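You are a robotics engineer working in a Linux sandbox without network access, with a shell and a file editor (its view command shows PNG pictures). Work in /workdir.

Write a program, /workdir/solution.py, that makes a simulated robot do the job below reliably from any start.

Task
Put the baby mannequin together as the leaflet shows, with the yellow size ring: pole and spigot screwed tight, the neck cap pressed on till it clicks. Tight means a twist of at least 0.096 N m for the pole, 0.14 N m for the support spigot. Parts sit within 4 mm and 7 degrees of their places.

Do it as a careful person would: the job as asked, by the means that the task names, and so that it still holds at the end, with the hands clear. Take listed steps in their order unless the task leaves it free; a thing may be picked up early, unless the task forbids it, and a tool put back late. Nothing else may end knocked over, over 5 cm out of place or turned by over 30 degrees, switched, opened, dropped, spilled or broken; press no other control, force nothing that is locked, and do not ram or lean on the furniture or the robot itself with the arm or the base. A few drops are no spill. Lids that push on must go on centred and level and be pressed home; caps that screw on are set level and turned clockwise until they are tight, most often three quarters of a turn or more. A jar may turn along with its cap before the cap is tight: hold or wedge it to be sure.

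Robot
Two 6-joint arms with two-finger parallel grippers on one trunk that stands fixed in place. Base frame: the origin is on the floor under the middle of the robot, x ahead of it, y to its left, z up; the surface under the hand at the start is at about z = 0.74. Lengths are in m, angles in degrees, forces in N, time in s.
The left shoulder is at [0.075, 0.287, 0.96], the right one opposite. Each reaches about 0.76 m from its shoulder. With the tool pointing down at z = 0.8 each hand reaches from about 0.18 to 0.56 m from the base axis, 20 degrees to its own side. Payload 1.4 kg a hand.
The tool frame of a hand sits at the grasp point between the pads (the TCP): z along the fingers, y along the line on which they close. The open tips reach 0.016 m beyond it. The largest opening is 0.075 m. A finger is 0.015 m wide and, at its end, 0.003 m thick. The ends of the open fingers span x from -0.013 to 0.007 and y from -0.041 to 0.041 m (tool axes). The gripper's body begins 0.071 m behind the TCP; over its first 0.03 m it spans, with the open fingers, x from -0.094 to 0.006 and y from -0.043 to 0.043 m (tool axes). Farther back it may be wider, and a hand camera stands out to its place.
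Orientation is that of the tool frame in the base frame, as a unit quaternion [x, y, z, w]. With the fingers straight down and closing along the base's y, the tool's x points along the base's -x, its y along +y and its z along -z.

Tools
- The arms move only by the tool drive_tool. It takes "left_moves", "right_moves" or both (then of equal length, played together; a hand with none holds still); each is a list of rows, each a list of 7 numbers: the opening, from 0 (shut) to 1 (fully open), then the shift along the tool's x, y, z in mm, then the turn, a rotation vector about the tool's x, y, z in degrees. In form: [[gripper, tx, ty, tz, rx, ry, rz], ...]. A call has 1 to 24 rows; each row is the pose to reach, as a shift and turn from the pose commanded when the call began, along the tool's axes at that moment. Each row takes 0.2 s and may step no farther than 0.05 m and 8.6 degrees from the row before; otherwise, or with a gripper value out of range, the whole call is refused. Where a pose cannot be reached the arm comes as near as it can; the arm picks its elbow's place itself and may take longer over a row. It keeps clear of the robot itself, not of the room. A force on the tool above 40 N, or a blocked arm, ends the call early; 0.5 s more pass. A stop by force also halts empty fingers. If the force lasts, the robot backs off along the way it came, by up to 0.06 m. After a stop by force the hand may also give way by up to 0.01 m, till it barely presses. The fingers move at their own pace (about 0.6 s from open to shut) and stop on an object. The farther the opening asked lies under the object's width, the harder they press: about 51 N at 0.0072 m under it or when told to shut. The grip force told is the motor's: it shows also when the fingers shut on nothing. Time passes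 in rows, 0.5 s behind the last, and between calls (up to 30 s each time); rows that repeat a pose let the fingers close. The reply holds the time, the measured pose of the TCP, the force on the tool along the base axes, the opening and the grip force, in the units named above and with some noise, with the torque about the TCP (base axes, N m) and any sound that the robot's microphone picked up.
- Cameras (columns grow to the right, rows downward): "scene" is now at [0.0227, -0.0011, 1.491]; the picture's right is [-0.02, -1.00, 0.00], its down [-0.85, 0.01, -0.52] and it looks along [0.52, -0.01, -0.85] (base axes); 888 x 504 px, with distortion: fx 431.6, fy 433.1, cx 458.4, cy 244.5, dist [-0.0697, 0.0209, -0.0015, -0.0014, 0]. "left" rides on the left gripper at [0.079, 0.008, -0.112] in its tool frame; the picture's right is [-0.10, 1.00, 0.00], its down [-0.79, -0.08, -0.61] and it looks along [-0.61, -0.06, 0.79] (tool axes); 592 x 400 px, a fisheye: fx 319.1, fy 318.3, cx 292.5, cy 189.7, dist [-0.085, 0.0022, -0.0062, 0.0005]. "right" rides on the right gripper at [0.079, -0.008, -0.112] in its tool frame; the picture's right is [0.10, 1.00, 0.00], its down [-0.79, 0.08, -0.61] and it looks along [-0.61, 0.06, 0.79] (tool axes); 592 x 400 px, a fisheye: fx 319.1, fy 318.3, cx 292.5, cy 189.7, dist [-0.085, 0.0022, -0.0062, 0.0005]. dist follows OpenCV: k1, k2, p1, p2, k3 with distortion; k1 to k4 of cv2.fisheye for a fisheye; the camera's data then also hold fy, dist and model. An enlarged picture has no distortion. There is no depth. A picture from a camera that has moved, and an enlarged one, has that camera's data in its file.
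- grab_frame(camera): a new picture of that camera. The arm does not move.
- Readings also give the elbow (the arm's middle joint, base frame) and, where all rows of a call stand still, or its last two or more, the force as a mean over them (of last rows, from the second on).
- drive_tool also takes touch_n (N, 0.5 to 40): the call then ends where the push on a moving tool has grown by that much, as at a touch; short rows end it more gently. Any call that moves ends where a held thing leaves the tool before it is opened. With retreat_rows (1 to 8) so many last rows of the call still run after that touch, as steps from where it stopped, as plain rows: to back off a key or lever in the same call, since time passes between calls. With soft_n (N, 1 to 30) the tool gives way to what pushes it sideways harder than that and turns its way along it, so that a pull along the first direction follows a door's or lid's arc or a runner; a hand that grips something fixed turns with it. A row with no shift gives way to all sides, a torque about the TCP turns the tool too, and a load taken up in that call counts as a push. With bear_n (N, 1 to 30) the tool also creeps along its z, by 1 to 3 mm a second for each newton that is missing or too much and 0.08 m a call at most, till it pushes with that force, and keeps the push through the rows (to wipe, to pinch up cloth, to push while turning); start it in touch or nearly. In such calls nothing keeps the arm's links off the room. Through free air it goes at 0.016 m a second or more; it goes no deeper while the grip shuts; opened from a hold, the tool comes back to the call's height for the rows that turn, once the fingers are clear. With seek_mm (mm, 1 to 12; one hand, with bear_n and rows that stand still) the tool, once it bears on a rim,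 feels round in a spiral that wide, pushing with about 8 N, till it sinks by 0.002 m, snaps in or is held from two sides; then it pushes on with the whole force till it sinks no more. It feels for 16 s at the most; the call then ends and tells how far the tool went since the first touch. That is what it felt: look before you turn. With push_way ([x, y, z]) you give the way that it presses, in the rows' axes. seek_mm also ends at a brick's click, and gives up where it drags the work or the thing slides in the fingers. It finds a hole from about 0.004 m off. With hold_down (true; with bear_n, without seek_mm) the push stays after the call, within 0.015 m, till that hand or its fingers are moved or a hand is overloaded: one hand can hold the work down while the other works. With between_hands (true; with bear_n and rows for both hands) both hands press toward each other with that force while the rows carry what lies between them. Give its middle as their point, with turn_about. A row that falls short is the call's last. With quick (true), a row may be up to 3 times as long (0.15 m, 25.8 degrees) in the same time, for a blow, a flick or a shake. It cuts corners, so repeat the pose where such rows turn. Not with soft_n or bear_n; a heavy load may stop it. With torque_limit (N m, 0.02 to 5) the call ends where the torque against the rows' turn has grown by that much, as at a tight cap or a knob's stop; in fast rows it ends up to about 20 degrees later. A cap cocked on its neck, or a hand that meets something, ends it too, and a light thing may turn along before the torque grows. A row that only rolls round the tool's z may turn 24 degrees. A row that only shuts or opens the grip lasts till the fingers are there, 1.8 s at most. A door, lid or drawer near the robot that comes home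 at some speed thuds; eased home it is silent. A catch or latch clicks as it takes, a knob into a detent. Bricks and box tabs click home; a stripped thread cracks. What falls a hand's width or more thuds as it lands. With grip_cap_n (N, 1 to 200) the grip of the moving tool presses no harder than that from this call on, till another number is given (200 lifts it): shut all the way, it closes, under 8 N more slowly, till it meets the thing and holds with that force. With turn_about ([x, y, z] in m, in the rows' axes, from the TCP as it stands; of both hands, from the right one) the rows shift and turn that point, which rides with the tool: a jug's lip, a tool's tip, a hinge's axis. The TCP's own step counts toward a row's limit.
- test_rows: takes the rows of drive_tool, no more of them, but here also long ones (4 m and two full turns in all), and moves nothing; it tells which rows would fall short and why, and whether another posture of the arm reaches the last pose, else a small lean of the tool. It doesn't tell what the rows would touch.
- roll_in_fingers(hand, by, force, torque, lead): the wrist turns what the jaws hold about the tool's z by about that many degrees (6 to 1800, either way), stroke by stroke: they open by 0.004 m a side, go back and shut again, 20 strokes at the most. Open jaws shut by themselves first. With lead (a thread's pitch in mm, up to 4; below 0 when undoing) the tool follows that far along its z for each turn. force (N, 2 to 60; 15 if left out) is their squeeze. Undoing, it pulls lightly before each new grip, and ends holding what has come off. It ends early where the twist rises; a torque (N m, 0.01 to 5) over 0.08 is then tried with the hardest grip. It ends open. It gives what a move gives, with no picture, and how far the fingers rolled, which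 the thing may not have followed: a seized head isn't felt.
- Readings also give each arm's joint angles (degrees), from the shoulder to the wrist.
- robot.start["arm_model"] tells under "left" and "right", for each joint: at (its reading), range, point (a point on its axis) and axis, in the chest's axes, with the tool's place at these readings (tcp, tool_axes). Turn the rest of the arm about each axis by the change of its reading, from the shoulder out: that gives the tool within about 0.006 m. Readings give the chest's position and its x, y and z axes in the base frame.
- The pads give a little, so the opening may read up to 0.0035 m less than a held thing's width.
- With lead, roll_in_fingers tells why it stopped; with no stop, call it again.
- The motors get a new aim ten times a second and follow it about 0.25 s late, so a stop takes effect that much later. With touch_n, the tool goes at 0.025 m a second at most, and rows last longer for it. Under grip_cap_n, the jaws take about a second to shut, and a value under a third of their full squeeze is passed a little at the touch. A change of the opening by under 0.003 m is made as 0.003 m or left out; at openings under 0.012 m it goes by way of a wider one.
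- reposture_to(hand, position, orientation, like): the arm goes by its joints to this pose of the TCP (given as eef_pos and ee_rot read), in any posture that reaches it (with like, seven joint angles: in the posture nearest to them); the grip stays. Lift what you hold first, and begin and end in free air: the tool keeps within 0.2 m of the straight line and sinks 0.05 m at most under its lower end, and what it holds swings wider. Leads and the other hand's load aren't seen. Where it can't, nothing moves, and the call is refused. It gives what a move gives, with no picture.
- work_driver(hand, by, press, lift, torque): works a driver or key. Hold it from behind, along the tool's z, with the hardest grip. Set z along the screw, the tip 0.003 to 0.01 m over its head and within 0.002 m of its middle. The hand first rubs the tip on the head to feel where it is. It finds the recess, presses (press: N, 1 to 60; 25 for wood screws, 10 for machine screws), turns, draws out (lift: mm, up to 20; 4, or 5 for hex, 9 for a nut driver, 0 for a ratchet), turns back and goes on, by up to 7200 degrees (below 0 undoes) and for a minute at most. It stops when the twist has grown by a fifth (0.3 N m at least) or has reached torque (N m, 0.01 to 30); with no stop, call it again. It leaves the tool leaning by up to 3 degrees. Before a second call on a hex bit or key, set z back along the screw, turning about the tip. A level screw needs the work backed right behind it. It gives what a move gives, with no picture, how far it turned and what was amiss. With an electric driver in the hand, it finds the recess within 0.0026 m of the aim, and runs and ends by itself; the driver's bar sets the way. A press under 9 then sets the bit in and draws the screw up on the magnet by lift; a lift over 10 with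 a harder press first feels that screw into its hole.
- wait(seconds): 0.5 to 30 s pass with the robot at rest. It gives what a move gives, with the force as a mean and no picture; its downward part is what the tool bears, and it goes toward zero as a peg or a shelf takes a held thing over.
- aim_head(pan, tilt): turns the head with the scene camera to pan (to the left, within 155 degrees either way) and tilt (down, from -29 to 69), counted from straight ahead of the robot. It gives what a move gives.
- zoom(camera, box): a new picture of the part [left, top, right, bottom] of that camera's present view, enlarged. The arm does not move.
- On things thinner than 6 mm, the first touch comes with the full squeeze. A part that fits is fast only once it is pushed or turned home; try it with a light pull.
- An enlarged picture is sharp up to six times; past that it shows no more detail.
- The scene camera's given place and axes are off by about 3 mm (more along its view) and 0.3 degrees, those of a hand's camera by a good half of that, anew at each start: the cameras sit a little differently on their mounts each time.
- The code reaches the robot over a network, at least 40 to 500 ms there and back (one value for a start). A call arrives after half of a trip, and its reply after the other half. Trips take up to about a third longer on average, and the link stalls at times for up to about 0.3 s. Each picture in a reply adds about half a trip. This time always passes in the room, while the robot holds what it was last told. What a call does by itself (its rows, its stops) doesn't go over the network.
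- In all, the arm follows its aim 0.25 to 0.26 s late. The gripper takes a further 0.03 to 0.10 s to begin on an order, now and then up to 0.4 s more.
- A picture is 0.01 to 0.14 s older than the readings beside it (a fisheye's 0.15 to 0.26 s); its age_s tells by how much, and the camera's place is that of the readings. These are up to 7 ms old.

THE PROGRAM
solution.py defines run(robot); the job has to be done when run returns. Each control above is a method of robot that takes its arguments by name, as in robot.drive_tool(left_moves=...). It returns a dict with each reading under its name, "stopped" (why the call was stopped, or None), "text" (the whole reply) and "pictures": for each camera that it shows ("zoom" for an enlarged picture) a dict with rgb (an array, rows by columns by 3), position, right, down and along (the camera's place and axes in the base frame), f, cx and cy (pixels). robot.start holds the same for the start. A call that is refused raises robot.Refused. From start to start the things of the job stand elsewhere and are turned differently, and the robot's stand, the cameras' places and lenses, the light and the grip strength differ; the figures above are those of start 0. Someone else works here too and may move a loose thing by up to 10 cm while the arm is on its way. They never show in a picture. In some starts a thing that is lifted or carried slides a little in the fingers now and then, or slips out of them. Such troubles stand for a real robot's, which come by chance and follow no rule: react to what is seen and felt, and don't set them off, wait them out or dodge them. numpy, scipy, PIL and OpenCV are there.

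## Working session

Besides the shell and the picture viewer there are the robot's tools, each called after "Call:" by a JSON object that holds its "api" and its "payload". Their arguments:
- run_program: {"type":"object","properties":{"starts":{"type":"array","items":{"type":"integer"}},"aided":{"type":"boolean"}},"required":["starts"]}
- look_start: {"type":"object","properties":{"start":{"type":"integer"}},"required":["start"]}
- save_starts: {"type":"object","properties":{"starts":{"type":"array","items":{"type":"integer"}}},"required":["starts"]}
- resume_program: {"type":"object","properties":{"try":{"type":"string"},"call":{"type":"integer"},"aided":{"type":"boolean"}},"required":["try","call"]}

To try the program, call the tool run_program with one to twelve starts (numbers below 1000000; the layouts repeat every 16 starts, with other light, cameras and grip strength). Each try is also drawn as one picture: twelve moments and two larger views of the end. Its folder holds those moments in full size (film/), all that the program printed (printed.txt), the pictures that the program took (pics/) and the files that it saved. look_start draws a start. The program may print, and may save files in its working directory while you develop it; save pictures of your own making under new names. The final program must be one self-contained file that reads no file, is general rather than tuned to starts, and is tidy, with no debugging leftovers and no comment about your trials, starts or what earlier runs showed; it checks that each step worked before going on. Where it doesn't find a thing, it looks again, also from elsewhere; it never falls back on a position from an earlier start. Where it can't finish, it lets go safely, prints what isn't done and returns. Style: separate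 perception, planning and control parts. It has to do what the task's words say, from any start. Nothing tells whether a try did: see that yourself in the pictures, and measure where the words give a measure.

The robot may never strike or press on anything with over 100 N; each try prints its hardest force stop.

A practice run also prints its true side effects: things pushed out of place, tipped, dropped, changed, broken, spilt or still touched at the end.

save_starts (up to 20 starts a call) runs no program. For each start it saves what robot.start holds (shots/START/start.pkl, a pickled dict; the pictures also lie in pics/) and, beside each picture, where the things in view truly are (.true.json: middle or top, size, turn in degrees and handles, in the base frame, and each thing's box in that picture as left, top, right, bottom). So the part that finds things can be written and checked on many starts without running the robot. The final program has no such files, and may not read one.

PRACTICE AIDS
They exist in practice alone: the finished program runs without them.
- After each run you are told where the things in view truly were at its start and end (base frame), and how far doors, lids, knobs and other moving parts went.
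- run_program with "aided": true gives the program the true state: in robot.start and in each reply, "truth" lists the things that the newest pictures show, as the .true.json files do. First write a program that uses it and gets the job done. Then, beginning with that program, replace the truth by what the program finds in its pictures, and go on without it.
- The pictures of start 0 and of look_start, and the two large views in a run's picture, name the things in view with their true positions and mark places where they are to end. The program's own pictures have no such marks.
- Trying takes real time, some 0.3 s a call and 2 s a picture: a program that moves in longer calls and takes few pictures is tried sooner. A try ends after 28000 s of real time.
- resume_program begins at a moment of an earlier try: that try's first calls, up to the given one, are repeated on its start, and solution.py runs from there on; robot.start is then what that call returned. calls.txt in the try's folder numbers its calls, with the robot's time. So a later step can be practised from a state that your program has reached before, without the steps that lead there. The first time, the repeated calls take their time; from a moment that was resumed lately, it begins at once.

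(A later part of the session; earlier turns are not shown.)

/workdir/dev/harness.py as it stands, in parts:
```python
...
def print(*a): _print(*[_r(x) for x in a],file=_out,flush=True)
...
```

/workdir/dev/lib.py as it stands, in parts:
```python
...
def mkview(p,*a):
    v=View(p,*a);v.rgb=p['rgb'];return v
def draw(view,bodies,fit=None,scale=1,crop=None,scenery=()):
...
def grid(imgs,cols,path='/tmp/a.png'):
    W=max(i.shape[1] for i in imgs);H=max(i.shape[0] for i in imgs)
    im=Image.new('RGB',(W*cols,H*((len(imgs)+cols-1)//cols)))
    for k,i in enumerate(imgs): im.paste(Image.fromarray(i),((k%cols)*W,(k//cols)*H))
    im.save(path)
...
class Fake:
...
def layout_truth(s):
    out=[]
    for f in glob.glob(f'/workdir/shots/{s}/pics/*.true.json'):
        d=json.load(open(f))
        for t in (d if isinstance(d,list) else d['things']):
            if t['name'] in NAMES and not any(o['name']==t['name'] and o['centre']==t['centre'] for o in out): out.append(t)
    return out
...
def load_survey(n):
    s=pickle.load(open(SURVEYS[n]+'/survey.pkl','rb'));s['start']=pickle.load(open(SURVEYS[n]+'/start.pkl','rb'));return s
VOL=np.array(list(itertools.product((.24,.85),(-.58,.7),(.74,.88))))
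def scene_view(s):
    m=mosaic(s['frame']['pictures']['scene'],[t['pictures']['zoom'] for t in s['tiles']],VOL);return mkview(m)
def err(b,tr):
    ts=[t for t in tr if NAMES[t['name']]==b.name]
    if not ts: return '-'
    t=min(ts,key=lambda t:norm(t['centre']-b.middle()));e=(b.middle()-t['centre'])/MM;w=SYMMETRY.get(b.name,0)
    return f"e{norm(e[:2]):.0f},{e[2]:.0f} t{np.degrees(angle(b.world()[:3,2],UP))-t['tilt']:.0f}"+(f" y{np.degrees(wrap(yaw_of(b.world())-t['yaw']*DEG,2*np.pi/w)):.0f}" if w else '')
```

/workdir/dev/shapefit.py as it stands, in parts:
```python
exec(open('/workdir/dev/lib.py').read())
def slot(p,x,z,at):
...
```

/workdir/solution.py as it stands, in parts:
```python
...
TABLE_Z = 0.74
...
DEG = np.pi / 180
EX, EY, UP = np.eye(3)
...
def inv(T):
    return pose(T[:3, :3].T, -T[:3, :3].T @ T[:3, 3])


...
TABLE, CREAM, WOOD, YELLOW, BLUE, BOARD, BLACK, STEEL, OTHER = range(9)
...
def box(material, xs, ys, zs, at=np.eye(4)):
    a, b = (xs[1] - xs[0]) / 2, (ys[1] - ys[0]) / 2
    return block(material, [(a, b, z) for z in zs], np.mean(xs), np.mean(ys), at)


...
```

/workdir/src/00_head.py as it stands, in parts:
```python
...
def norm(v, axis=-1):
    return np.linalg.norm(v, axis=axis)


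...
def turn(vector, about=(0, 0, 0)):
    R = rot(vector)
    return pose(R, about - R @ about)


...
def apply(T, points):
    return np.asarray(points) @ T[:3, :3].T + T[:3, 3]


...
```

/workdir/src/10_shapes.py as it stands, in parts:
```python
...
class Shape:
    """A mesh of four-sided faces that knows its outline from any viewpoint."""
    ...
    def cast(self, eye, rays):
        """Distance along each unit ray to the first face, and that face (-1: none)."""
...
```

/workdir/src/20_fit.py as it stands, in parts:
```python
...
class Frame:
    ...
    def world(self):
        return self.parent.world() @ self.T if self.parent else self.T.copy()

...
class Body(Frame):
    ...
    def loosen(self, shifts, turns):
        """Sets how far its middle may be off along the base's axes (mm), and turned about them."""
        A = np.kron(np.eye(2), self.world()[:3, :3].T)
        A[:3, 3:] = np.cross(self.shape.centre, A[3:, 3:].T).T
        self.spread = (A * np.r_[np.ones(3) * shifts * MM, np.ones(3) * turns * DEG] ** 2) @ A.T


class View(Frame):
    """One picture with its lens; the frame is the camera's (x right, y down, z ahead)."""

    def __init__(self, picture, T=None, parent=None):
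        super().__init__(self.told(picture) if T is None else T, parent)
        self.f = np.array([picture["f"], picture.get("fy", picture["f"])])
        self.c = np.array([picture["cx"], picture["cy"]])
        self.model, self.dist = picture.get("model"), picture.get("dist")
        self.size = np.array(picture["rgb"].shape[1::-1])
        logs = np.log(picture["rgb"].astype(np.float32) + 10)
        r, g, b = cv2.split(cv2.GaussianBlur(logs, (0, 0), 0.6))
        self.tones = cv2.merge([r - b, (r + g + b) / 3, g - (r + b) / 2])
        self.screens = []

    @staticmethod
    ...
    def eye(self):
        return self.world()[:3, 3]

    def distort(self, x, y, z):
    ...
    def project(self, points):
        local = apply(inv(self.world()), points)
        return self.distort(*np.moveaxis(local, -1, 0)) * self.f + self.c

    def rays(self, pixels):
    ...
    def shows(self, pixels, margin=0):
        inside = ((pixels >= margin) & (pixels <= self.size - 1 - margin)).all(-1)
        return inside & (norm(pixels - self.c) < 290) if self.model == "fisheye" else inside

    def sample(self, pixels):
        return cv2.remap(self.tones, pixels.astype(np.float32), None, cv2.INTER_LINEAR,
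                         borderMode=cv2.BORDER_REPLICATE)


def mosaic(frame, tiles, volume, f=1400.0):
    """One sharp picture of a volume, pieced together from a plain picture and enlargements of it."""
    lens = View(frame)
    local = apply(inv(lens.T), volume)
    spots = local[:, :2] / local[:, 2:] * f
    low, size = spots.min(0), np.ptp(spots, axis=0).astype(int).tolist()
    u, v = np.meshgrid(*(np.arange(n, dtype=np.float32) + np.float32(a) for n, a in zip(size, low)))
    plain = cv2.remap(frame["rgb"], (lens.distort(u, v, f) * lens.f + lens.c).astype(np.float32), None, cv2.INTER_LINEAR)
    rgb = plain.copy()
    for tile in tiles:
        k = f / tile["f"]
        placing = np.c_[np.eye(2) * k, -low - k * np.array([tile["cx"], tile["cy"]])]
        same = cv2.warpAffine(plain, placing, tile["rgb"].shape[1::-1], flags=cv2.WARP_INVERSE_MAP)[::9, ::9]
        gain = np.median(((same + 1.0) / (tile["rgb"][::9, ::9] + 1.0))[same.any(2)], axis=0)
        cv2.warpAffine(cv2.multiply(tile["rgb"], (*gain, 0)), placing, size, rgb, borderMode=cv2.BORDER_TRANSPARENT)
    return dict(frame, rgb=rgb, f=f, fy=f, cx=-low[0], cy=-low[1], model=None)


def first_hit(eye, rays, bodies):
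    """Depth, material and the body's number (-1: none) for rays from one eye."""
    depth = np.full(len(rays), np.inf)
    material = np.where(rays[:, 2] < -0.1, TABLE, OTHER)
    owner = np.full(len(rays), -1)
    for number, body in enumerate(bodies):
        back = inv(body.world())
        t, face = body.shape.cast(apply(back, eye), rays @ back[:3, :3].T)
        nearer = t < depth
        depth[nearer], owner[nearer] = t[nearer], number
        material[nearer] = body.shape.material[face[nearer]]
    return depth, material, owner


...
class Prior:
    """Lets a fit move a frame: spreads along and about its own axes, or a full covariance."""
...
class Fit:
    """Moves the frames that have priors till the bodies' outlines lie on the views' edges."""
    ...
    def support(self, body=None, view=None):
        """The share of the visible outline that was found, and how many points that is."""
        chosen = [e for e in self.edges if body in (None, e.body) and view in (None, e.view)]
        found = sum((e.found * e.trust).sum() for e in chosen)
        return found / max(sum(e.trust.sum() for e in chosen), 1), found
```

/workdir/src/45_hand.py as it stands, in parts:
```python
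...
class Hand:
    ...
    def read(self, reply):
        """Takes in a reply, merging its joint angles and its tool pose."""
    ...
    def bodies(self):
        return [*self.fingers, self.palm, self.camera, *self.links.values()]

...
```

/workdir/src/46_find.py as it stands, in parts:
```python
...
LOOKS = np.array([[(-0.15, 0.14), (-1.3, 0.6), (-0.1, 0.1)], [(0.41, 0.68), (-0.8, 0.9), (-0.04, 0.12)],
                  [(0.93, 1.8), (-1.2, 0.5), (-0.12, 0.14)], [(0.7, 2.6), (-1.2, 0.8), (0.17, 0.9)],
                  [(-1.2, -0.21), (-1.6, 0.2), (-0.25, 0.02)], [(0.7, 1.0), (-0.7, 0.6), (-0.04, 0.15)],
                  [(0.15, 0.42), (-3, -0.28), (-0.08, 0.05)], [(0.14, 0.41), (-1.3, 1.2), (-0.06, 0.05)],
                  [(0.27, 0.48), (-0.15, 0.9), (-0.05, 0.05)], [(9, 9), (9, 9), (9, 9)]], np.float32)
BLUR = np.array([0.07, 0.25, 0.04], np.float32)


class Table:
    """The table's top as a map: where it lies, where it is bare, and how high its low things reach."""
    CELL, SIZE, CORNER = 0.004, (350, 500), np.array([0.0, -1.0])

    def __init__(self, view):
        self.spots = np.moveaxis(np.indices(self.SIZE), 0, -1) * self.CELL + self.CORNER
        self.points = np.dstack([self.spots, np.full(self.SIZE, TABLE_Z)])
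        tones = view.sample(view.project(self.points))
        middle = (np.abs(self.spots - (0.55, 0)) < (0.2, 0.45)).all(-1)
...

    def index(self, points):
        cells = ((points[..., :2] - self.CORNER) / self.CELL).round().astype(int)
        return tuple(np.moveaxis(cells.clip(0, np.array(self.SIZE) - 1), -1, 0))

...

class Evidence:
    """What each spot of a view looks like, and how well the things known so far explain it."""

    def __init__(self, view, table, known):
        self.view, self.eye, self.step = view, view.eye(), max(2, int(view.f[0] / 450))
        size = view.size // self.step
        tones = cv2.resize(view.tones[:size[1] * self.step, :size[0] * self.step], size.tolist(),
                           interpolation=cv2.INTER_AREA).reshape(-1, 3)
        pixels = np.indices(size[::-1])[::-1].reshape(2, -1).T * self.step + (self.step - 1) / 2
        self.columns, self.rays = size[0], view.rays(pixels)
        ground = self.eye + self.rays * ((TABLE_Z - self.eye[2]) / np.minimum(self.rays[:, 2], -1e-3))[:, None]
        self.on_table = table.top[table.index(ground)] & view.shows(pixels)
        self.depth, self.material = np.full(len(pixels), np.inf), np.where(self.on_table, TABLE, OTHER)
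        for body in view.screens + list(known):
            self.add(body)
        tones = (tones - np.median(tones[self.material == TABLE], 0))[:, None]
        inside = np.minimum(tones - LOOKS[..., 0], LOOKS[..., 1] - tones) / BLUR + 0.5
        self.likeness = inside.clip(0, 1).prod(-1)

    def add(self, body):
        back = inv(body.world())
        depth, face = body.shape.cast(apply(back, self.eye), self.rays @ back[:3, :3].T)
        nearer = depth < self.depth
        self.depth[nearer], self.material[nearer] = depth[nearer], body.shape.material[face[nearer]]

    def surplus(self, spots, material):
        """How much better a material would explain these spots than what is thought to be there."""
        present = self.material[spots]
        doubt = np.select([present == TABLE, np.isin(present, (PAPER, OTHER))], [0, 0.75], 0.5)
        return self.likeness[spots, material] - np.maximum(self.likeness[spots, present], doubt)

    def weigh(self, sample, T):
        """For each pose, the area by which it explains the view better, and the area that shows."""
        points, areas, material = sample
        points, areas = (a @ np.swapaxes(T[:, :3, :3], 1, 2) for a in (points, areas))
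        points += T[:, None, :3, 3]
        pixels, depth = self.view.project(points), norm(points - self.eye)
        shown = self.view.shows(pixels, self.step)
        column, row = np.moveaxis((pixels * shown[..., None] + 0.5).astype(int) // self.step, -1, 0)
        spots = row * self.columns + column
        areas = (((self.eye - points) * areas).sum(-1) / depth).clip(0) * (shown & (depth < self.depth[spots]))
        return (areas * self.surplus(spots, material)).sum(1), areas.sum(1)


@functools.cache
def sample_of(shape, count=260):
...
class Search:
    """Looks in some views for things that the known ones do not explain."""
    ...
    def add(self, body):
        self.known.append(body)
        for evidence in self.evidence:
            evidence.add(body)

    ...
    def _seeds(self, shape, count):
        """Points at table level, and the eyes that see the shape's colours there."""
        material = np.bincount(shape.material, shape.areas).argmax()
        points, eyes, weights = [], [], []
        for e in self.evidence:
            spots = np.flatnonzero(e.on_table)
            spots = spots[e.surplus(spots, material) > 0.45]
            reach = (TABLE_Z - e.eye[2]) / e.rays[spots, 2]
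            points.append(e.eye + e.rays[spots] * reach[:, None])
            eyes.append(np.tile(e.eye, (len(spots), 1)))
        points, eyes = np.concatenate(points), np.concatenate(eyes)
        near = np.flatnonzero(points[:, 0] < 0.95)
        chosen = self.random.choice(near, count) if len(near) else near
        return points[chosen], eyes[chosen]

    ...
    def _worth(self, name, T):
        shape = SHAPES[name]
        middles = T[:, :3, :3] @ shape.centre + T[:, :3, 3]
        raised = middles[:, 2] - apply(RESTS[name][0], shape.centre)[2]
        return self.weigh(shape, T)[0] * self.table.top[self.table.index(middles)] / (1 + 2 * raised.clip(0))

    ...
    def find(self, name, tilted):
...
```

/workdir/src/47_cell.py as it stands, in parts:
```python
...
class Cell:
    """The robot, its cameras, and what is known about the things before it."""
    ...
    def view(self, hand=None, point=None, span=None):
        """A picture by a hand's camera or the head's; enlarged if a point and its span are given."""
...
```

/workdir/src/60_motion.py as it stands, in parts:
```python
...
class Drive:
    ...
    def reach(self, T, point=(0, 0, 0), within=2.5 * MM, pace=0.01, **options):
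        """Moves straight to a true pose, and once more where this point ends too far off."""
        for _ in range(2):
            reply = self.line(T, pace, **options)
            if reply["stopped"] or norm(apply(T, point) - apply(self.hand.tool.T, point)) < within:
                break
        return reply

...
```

```bash
cd /workdir && export OMP_NUM_THREADS=1 OPENBLAS_NUM_THREADS=1 && python - <<'E'
p='src/46_find.py';s=open(p).read()
s=s.replace('''    def surplus(self, spots, material):''','''    def strange(self):
        """Which spots on the table show something that is not known."""
        spots = np.arange(len(self.material))
        return (self.material == TABLE) & (self.likeness[spots, TABLE] < 0.4)

    def set_aside(self, width):
        """Leaves out of account the strange patches that are wider than this."""
        size = int(width * self.view.f[0] / self.step / (self.eye[2] - TABLE_Z) * 0.8)
        discs = [cv2.getStructuringElement(cv2.MORPH_ELLIPSE, (n, n)) for n in (size, size * 3 // 2)]
        patches = (self.strange() | (self.material == OTHER)).reshape(-1, self.columns).astype(np.uint8)
        cores = cv2.erode(patches, discs[0]) & self.on_table.reshape(patches.shape)
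        self.material[self.strange() & (cv2.dilate(cores, discs[1]).ravel() > 0)] = OTHER

    def surplus(self, spots, material):''')
open(p,'w').write(s)
E
cat >> dev/lib.py <<'E'
def offline_cell(s):
    c=Cell(Fake(s['start']))
    for h in c.hands: h.read(s['parked'])
    v=scene_view(s);v.screens=[Body(b.name,b.shape,b.world()) for h in c.hands for b in h.bodies()];return c,v
E
cat > /tmp/a.py <<'E'
exec(open('/workdir/dev/lib.py').read())
for n in map(int,sys.argv[1:]):
    s=load_survey(n);tr=layout_truth(n%16);t0=time.time();c,v=offline_cell(s);tab=Table(View(s['frame']['pictures']['scene']));S=Search([v],tab,[]);msg=f'{n}'
    for name in 'leaflet hip waist chest foot holder board arm arm neck cap yellow blue cover spigot pole'.split():
        if name=='neck': S.evidence[0].set_aside(.07)
        f=S.find(name,name in('arm','pole','spigot'))
        if not f: msg+=f' | {name} NONE';continue
        w,b=f[0];S.add(b);e=err(b,tr);nums=[abs(float(x)) for x in __import__('re').findall(r'-?\d+',e)]
        if name in('arm','pole','spigot','leaflet') or b.marks[0]<.6 or b.marks[1]<.6 or (nums and (nums[0]>12 or max(nums[1:])>3)): msg+=f' | {name} {np.round(b.marks,2)} {e}'
    print(msg,round(time.time()-t0),flush=True)
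    im=draw(v,S.known);Image.fromarray(cv2.resize(im[100:,200:2500],None,fx=.8,fy=.8,interpolation=cv2.INTER_AREA)).save(f'/tmp/s{n}.png')
    pickle.dump([(b.name,b.T) for b in S.known],open(f'/tmp/known{n}.pkl','wb'))
E
python /tmp/a.py 32 33 34 35 36 37 38 39 > /tmp/o1 & python /tmp/a.py 40 41 42 43 44 45 46 47 > /tmp/o2; wait; cat /tmp/o1 /tmp/o2
```

```text
32 | leaflet [0.57 0.74 0.8 ] - | hip [0.43 0.88 0.8 ] e6,0 t0 y-1 | chest [0.56 0.82 0.94] e6,-1 t0 y1 | foot [0.51 0.85 1.59] e9,0 t0 | holder [0.59 0.42 1.05] e11,0 t0 y-0 | arm [0.79 0.87 1.08] e10,1 t-0 y-37 | arm [0.77 0.58 0.96] e17,3 t-3 y-4 | neck NONE | cover [0.71 0.55 1.23] e10,-0 t0 | spigot [0.53 0.8  0.7 ] e22,5 t23 | pole [0.43 0.96 1.07] e799,10 t33 15
33 | leaflet [0.64 0.62 1.14] - | arm [0.74 0.89 0.96] e5,1 t4 y-3 | arm [0.73 0.97 0.61] e6,-10 t3 y61 | neck NONE | yellow [0.87 0.44 0.22] e5,-0 t0 | spigot [0.81 0.53 0.95] e4,-0 t-1 | pole [0.63 0.77 0.9 ] e14,24 t-73 15
34 | leaflet [0.77 0.72 1.2 ] - | holder [0.52 0.6  1.03] e2,0 t0 y-1 | arm [0.84 0.69 1.15] e1,1 t0 y-2 | arm [0.76 0.75 0.61] e3,1 t1 y43 | spigot [0.75 0.61 0.88] e3,3 t10 | pole [0.69 0.57 1.09] e2,3 t13 14
35 | leaflet [0.51 0.6  1.04] - | hip [0.77 0.4  0.81] e6,0 t0 y-0 | waist [0.86 0.5  1.08] e7,0 t0 y-0 | arm [0.85 0.33 1.09] e8,1 t-1 y-3 | arm [0.42 0.42 0.47] e34,-17 t127 y-118 | neck [0.84 0.4  1.08] e8,1 t0 | spigot [0.79 0.55 0.95] e7,0 t-1 | pole [0.74 0.4  1.06] e9,1 t-3 14
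36 | leaflet [0.29 0.64 1.1 ] - | arm [0.74 0.88 1.14] e9,5 t-0 y31 | arm [0.79 0.89 1.05] e6,2 t2 y-2 | cover [0.71 0.47 1.19] e8,0 t0 | spigot [0.81 0.56 0.93] e6,4 t-1 | pole [0.77 0.73 1.08] e6,-0 t-0 15
37 | leaflet [0.66 0.73 1.  ] - | arm [0.84 0.9  1.16] e3,1 t1 y2 | arm [0.85 0.88 1.11] e2,2 t-2 y9 | spigot [0.73 0.65 0.89] e2,3 t-1 | pole [0.67 0.64 0.89] e6,23 t-63 14
38 | leaflet [0.51 0.68 1.02] - | holder [0.73 0.5  1.1 ] - | arm [0.86 0.83 1.06] e2,0 t-1 y-1 | arm [0.81 0.86 0.72] e3,1 t4 y-4 | cover [0.67 0.56 1.23] e3,-0 t0 | spigot [0.24 0.61 0.82] e933,-2 t37 | pole [0.47 0.76 1.1 ] e816,15 t-38 14
39 | leaflet [0.7  0.7  1.08] - | arm [0.82 0.79 1.22] e5,6 t-1 y-1 | arm [0.71 0.86 0.9 ] e6,-2 t-8 y-3 | spigot [0.83 0.66 0.94] e5,3 t-2 | pole [0.79 0.6  1.07] e4,5 t20 14
40 | leaflet [0.4  0.72 0.78] - | holder [0.55 0.5  0.98] e3,1 t0 y0 | arm [0.19 0.6  1.23] e512,-43 t94 y73 | arm [0.63 0.68 1.15] e21,-20 t14 y1 | neck [0.25 0.68 0.81] e813,0 t0 | cover [0.38 0.53 0.92] e321,0 t0 | spigot [0.64 0.6  0.87] e1,1 t11 | pole [0.39 0.63 1.11] e389,7 t-15 15
41 | leaflet [0.66 0.71 1.05] - | arm [0.79 0.66 1.19] e11,-1 t4 y-49 | arm [0.81 0.74 0.97] e10,-2 t2 y-1 | neck NONE | cover [0.71 0.41 1.21] e9,0 t0 | spigot [0.78 0.69 0.95] e9,1 t-1 | pole [0.81 0.58 1.08] e8,4 t-0 16
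42 | leaflet [0.65 0.76 0.59] - | hip [0.73 0.56 0.8 ] e5,0 t0 y0 | holder [0.79 0.41 1.09] e8,0 t0 y0 | arm [0.67 0.76 1.17] e4,4 t-3 y16 | arm [0.69 0.84 1.  ] e3,7 t-1 y-81 | neck [0.12 0.19 1.03] e1174,0 t0 | cover [0.35 0.49 1.21] e10,0 t0 | spigot [0.73 0.54 0.92] e7,0 t1 | pole [0.48 0.67 1.09] e1097,24 t-52 15
43 | leaflet [0.17 0.68 1.15] - | holder [0.74 0.6  1.06] e5,0 t0 y0 | arm [0.82 0.9  1.  ] e5,0 t-0 y-1 | arm [0.73 0.87 0.99] e2,5 t-9 y6 | spigot [0.78 0.63 0.89] e5,2 t1 | pole [0.5  0.9  1.09] e637,8 t17 15
44 | leaflet [0.15 0.27 0.82] - | chest [0.1  0.1  0.91] e722,-0 t0 y-79 | arm [0.7  0.81 0.4 ] e7,-3 t-7 y73 | arm [0.55 0.81 0.39] e205,36 t-44 y-23 | neck [0.14 0.21 0.59] e265,1 t0 | spigot [0.62 0.61 0.94] e5,0 t-3 | pole [0.43 0.66 0.95] e745,22 t-53 15
45 | leaflet [0.35 0.78 0.97] - | arm [0.84 0.89 1.15] e5,0 t2 y-4 | arm [0.84 0.87 1.02] e6,-0 t1 y-6 | spigot [0.74 0.43 0.81] e4,0 t-1 | pole [0.82 0.49 1.09] e3,1 t-0 15
46 | leaflet [0.22 0.77 1.42] - | holder [0.6  0.4  1.02] e4,0 t0 y-0 | arm [0.84 0.77 1.06] e3,-4 t1 y-15 | arm [0.72 0.89 0.79] e8,3 t3 y1 | neck [0.36 0.05 1.08] e628,1 t0 | cover [0.67 0.45 1.2 ] e4,-0 t0 | spigot [0.52 0.61 0.87] e7,5 t-6 | pole [0.49 0.88 1.09] e565,-0 t-6 15
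47 | leaflet [0.8  0.68 1.21] - | arm [0.84 0.9  1.03] e1,-0 t0 y-9 | arm [0.78 0.92 0.92] e3,-1 t3 y-5 | neck [0.85 0.12 1.08] e3,0 t0 | cover [0.69 0.44 1.2 ] e3,-0 t0 | spigot [0.75 0.85 0.95] e5,6 t-8 | pole [0.26 0.48 1.09] e433,12 t4 14
```

```bash
cd /workdir && export OMP_NUM_THREADS=1 OPENBLAS_NUM_THREADS=1 && cat > /tmp/b.py <<'E'
exec(open('/workdir/dev/lib.py').read())
COL=np.array([(60,110,170),(240,225,180),(170,80,20),(255,255,0),(0,0,255),(230,160,80),(20,20,20),(150,150,150),(255,255,255),(255,0,255)],float)
ims=[]
for n in map(int,sys.argv[1:]):
    s=load_survey(n);c,v=offline_cell(s);tab=Table(View(s['frame']['pictures']['scene']));e=Evidence(v,tab,[])
    L=e.likeness.copy();L[:,STEEL]*=.9;L[:,PAPER]*=.95;k=L.argmax(1);k[L.max(1)<.3]=OTHER;im=COL[k];im[e.material!=TABLE]*=.5
    ims.append(im.reshape(-1,e.columns,3).astype(np.uint8)[:,:900])
grid(ims,2)
E
python /tmp/b.py 32 44 35 40 42 46
```

```text
(no output)
```

View /tmp/a.png

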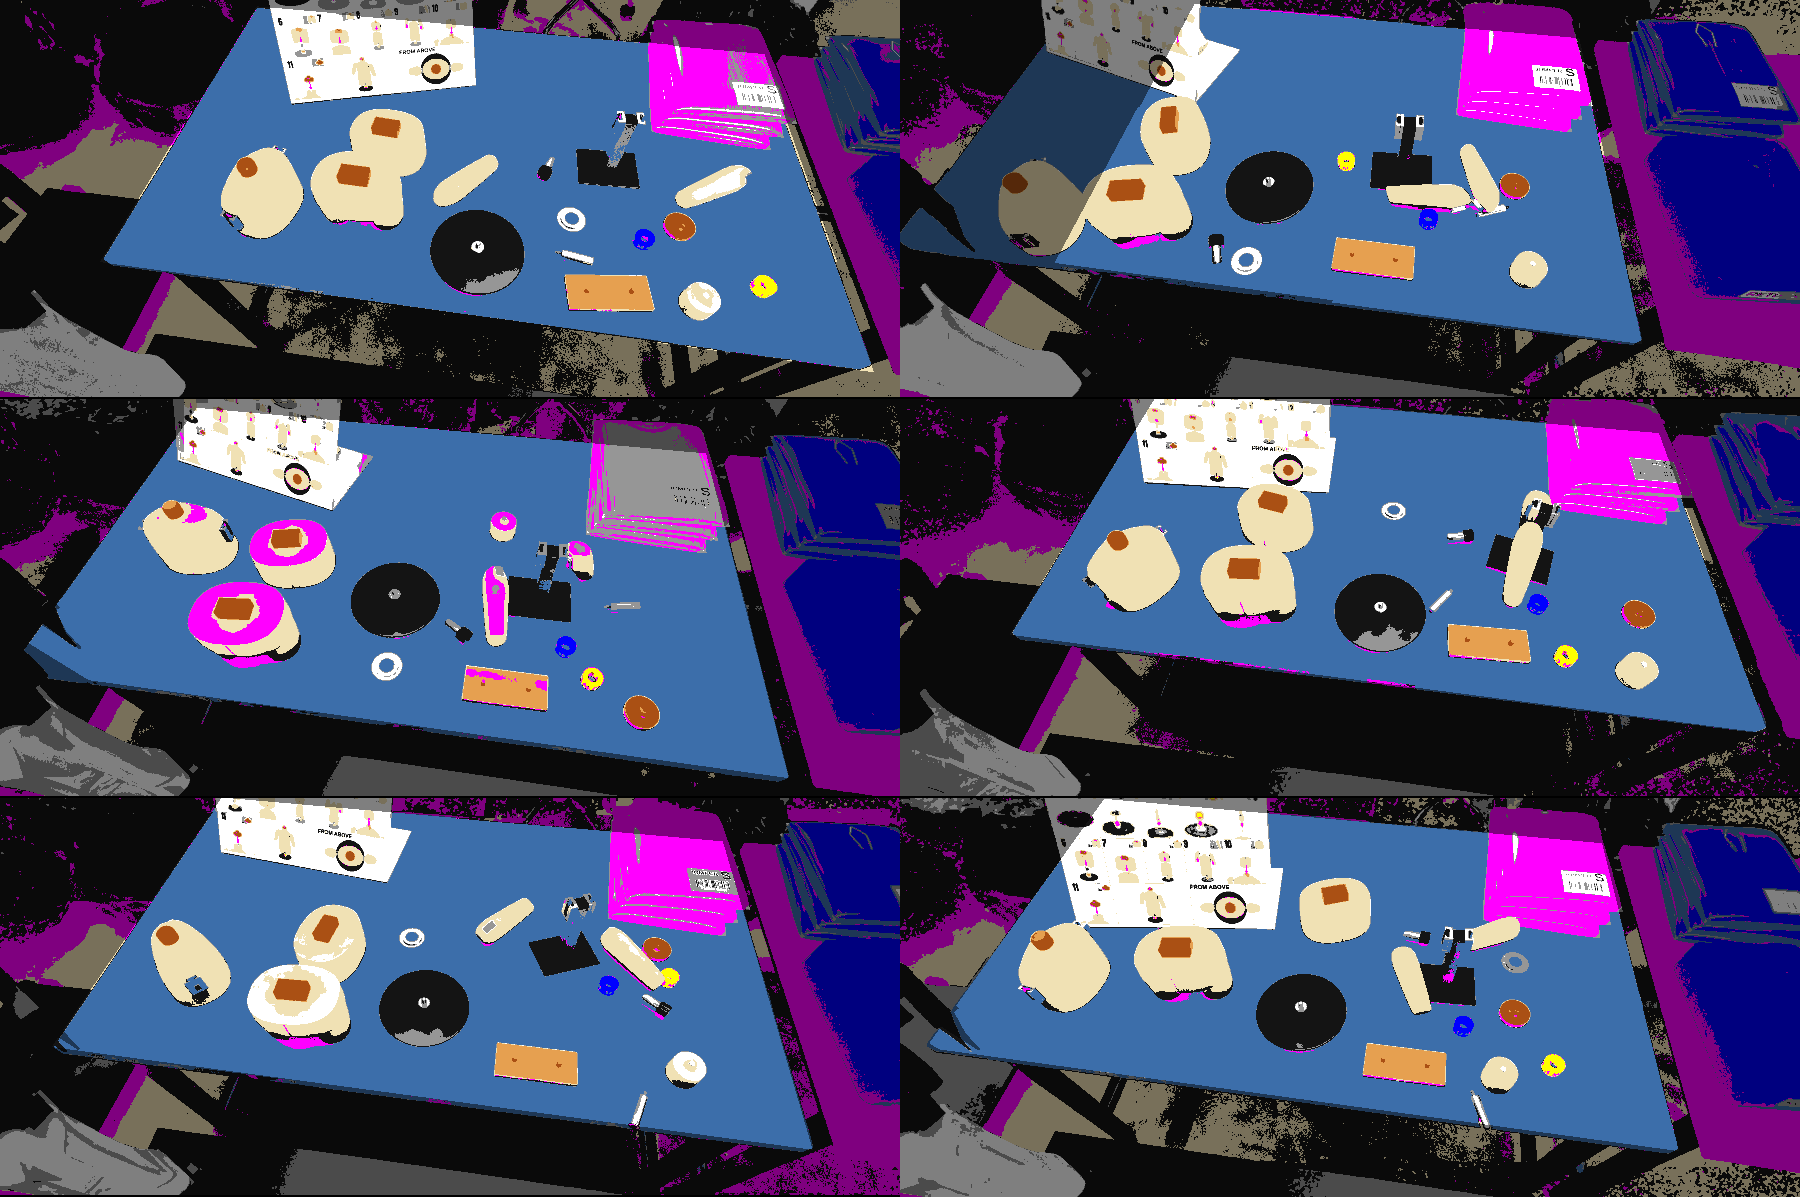

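```bash
cd /workdir && export OMP_NUM_THREADS=1 OPENBLAS_NUM_THREADS=1 && python - <<'E'
p='src/20_fit.py';s=open(p).read()
i=s.index('def mosaic(');j=s.index('def first_hit(');s=s[:i]+s[j:]
s=s.replace('''class View(Frame):''','''def tones_of(rgb):
    """Warmth, brightness, greenness and glare of each pixel."""
    r, g, b = cv2.split(cv2.GaussianBlur(np.log(rgb.astype(np.float32) + 10), (0, 0), 0.6))
    return cv2.merge([r - b, (r + g + b) / 3, g - (r + b) / 2, ((r - 5.52) / 0.04).clip(0, 1)])


class View(Frame):''')
s=s.replace('''        logs = np.log(picture["rgb"].astype(np.float32) + 10)
        r, g, b = cv2.split(cv2.GaussianBlur(logs, (0, 0), 0.6))
        self.tones = cv2.merge([r - b, (r + g + b) / 3, g - (r + b) / 2])
        self.screens = []
''','''        self.tones, self.screens = tones_of(picture["rgb"]), []
''')
s=s.replace('''                         borderMode=cv2.BORDER_REPLICATE)
''','''                         borderMode=cv2.BORDER_REPLICATE)

    def sharpen(self, volume, enlargements, f=1400.0):
        """Becomes a sharp view of a volume, pieced together from enlargements of its parts."""
        local = apply(inv(self.world()), volume)
        spots = local[:, :2] / local[:, 2:] * f
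        low, size = spots.min(0), np.ptp(spots, axis=0).astype(int)
        u, v = np.meshgrid(*(np.arange(n, dtype=np.float32) + np.float32(a) for n, a in zip(size, low)))
        self.tones = self.sample(self.distort(u, v, f) * self.f + self.c)
        self.f, self.c, self.size, self.model = np.full(2, f), -low, size, None
        pieces = []
        for picture in enlargements:
            k, tones = f / picture["f"], tones_of(picture["rgb"])
            placing = np.c_[np.eye(2) * k, self.c - k * np.array([picture["cx"], picture["cy"]])]
            plain = cv2.warpAffine(self.tones, placing, tones.shape[1::-1], flags=cv2.WARP_INVERSE_MAP)[::9, ::9]
            tones[..., :3] += np.median((plain - tones[::9, ::9])[plain[..., 1] > 0], 0)[:3]
            cv2.warpAffine(tones, placing, size.tolist(), self.tones, borderMode=cv2.BORDER_TRANSPARENT)
''').replace("        pieces = []\n","")
open(p,'w').write(s)
p='src/46_find.py';s=open(p).read()
i=s.index('class Table:');j=s.index('    def index(self')
s=s[:i]+'''def disc(cells):
    return cv2.getStructuringElement(cv2.MORPH_ELLIPSE, (int(cells) | 1,) * 2)


class Table:
    """A map of the table's top: how far in from its edge a spot is, and where strange things lie."""
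    CELL, SIZE, CORNER = 0.004, (350, 500), np.array([0.0, -1.0])

    def __init__(self, view):
        spots = np.moveaxis(np.indices(self.SIZE), 0, -1) * self.CELL + self.CORNER
        self.points = np.dstack([spots, np.full(self.SIZE, TABLE_Z)])
        tones = view.sample(view.project(self.points))[..., :3]
        middle = (np.abs(spots - (0.55, 0)) < (0.2, 0.45)).all(-1)
        plain = (np.abs(tones - np.median(tones[middle], 0)) < (0.12, 0.45, 0.06)).all(-1).astype(np.uint8)
        _, patches, sizes, _ = cv2.connectedComponentsWithStats(cv2.morphologyEx(plain, cv2.MORPH_OPEN, disc(7)))
        large = (patches > 0) & (sizes[patches, cv2.CC_STAT_AREA] * self.CELL ** 2 > 0.008)
        top = cv2.fillConvexPoly(np.zeros_like(plain), cv2.convexHull(cv2.findNonZero(large.astype(np.uint8))), 1)
        self.inside = (cv2.distanceTransform(top, cv2.DIST_L2, 5) - cv2.distanceTransform(1 - top, cv2.DIST_L2, 5)) * self.CELL
        self.strange = self.clutter = np.zeros(self.SIZE, bool)

    def mark(self, evidence):
        """Notes where a view shows something unknown; patches wider than any small part are clutter."""
        spots, shown = evidence.spots(self.points)
        self.strange = shown & evidence.strange()[spots]
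        cores = cv2.erode((self.strange | (self.inside < 0.01)).astype(np.uint8), disc(0.09 / self.CELL))
        self.clutter = cv2.dilate(cores & (self.inside > 0.02), disc(0.15 / self.CELL)) > 0

'''+s[j:]
i=s.index('class Evidence:');j=s.index('@functools.cache')
s=s[:i]+'''class Evidence:
    """What each spot of a view looks like, and how well the things known so far explain it."""

    def __init__(self, view, table, known):
        self.view, self.eye, self.step = view, view.eye(), max(2, int(view.f[0] / 450))
        self.size = view.size // self.step
        whole = view.tones[:self.size[1] * self.step, :self.size[0] * self.step]
        tones = cv2.resize(whole, self.size.tolist(), interpolation=cv2.INTER_AREA).reshape(-1, 4)
        pixels = np.indices(self.size[::-1])[::-1].reshape(2, -1).T * self.step + (self.step - 1) / 2
        self.rays = view.rays(pixels)
        self.ground = self.eye + self.rays * ((TABLE_Z - self.eye[2]) / np.minimum(self.rays[:, 2:], -1e-3))
        cells = table.index(self.ground)
        self.on_table = (table.inside[cells] > 0.006) & ~table.clutter[cells] & view.shows(pixels)
        self.depth, self.material = np.full(len(pixels), np.inf), np.where(self.on_table, TABLE, OTHER)
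        for body in view.screens + list(known):
            self.add(body)
        glare, tones = tones[:, 3:], tones[:, :3] - np.median(tones[self.material == TABLE, :3], 0)
        self.likeness = np.stack([(np.minimum(tones - low + glare * GLARE[0], high - tones + glare * GLARE[1])
                                   / BLUR + 0.5).clip(0, 1).prod(1) for low, high in LOOKS.transpose(0, 2, 1)], 1)

    def add(self, body):
        back = inv(body.world())
        depth, face = body.shape.cast(apply(back, self.eye), self.rays @ back[:3, :3].T)
        nearer = depth < self.depth
        self.depth[nearer], self.material[nearer] = depth[nearer], body.shape.material[face[nearer]]

    def spots(self, points):
        pixels = self.view.project(points)
        shown = self.view.shows(pixels, self.step)
        column, row = np.moveaxis((pixels * shown[..., None] + 0.5).astype(int) // self.step, -1, 0)
        return row * self.size[0] + column, shown

    def strange(self):
        """Which spots show something that is neither the table nor a known thing."""
        return np.isinf(self.depth) & (self.likeness[:, TABLE] < 0.4)

    def surplus(self, spots, material):
        """How much better a material would explain these spots than what is thought to be there."""
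        present = self.material[spots]
        return self.likeness[spots, material] - np.maximum(self.likeness[spots, present], CREDIT[present])

    def weigh(self, sample, T):
        """For each pose, the area by which it explains the view better, and the area that shows."""
        points, areas, material = sample
        points, areas = (a @ np.swapaxes(T[:, :3, :3], 1, 2) for a in (points, areas))
        points += T[:, None, :3, 3]
        (spots, shown), depth = self.spots(points), norm(points - self.eye)
        areas = (((self.eye - points) * areas).sum(-1) / depth).clip(0) * (shown & (depth < self.depth[spots]))
        return (areas * self.surplus(spots, material)).sum(1), areas.sum(1)


'''+s[j:]
s=s.replace("BLUR = np.array([0.07, 0.25, 0.04], np.float32)","""BLUR = np.array([0.07, 0.25, 0.04], np.float32)
GLARE = np.array([(0.2, 0, 0), (0, 0, 0.1)], np.float32)
# How well a spot counts as explained by each material, whatever it looks like.
CREDIT = np.array([0, 0.4, 0.4, 0.4, 0.4, 0.4, 0.4, 0.6, 0.75, 0.75])""")
s=s.replace('''            reach = (TABLE_Z - e.eye[2]) / e.rays[spots, 2]
            points.append(e.eye + e.rays[spots] * reach[:, None])
''','''            points.append(e.ground[spots])
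''').replace("points, eyes, weights = [], [], []","points, eyes = [], []").replace("self.table.top[self.table.index(middles)]","(self.table.inside[self.table.index(middles)] > -0.008)")
open(p,'w').write(s)
p='dev/lib.py';s=open(p).read()
s=s.replace("m=mosaic(s['frame']['pictures']['scene'],[t['pictures']['zoom'] for t in s['tiles']],VOL);return mkview(m)","v=View(s['frame']['pictures']['scene']);v.sharpen(VOL,[t['pictures']['zoom'] for t in s['tiles']]);v.rgb=rgb_of(v);return v")
s+='''def rgb_of(v):
    w,b,g=cv2.split(v.tones)[:3];m=b-g/3;return (np.exp(cv2.merge([m+w/2,m+g,m-w/2]))-10).clip(0,255).astype(np.uint8)
'''
open(p,'w').write(s)
E
cat > /tmp/c.py <<'E'
exec(open('/workdir/dev/lib.py').read())
from scipy.optimize import minimize
V=[]
for n in (32,33,34,35,39,45,47,43,46,44):
    s=load_survey(n);v=View(s['frame']['pictures']['scene']);v.rgb=s['frame']['pictures']['scene']['rgb'];tab=Table(v);S=Search([v],tab,[]);b=S.find('leaflet',False)[0][1];V.append((v,b))
def mk(p): return Shape(box(PAPER,(0,3),(-p[0],p[0]),(2,p[1]),turn(EY*p[2]*DEG)),box(PAPER,(0,p[3]),(-p[0],p[0]),(0,3)))
def cost(p,reach=.012):
    sh=mk(p);tot=[]
    for v,b in V:
        b.shape=sh;T=b.T.copy();b.loosen((10,10,.2),(.1,.1,5));f=Fit([v],[b],[Prior(b,b.spread)],(),reach,200,1.2);tot.append(f.support()[0]);b.last=b.T;b.T=T
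    return -np.mean(tot)
p=np.array([212,305,34,175.]);c=cost(p);print(c)
for it,step in enumerate((1,1,.5,.5)):
    for k,d in enumerate((5,10,3,15)):
        for sg in (1,-1,2,-2):
            q=p.copy();q[k]+=sg*d*step;c2=cost(q)
            if c2<c: p,c=q,c2
    cost(p,.03)
    for v,b in V: b.T=b.last
    c=cost(p);print(p,c,flush=True)
grid([draw(v,[b],None,2,(480,400)) for v,b in V],4)
E
time python /tmp/c.py
```

```text
-0.617910963587245
[212. 305.  31. 190.] -0.6551597645495485
[217. 305.  31. 190.] -0.6610696517361696
[214.5 310.   31.  197.5] -0.6804872652499431
[214.5 310.   31.  190. ] -0.6807085007453273
real	0m16.890s
user	0m16.129s
sys	0m0.776s
```

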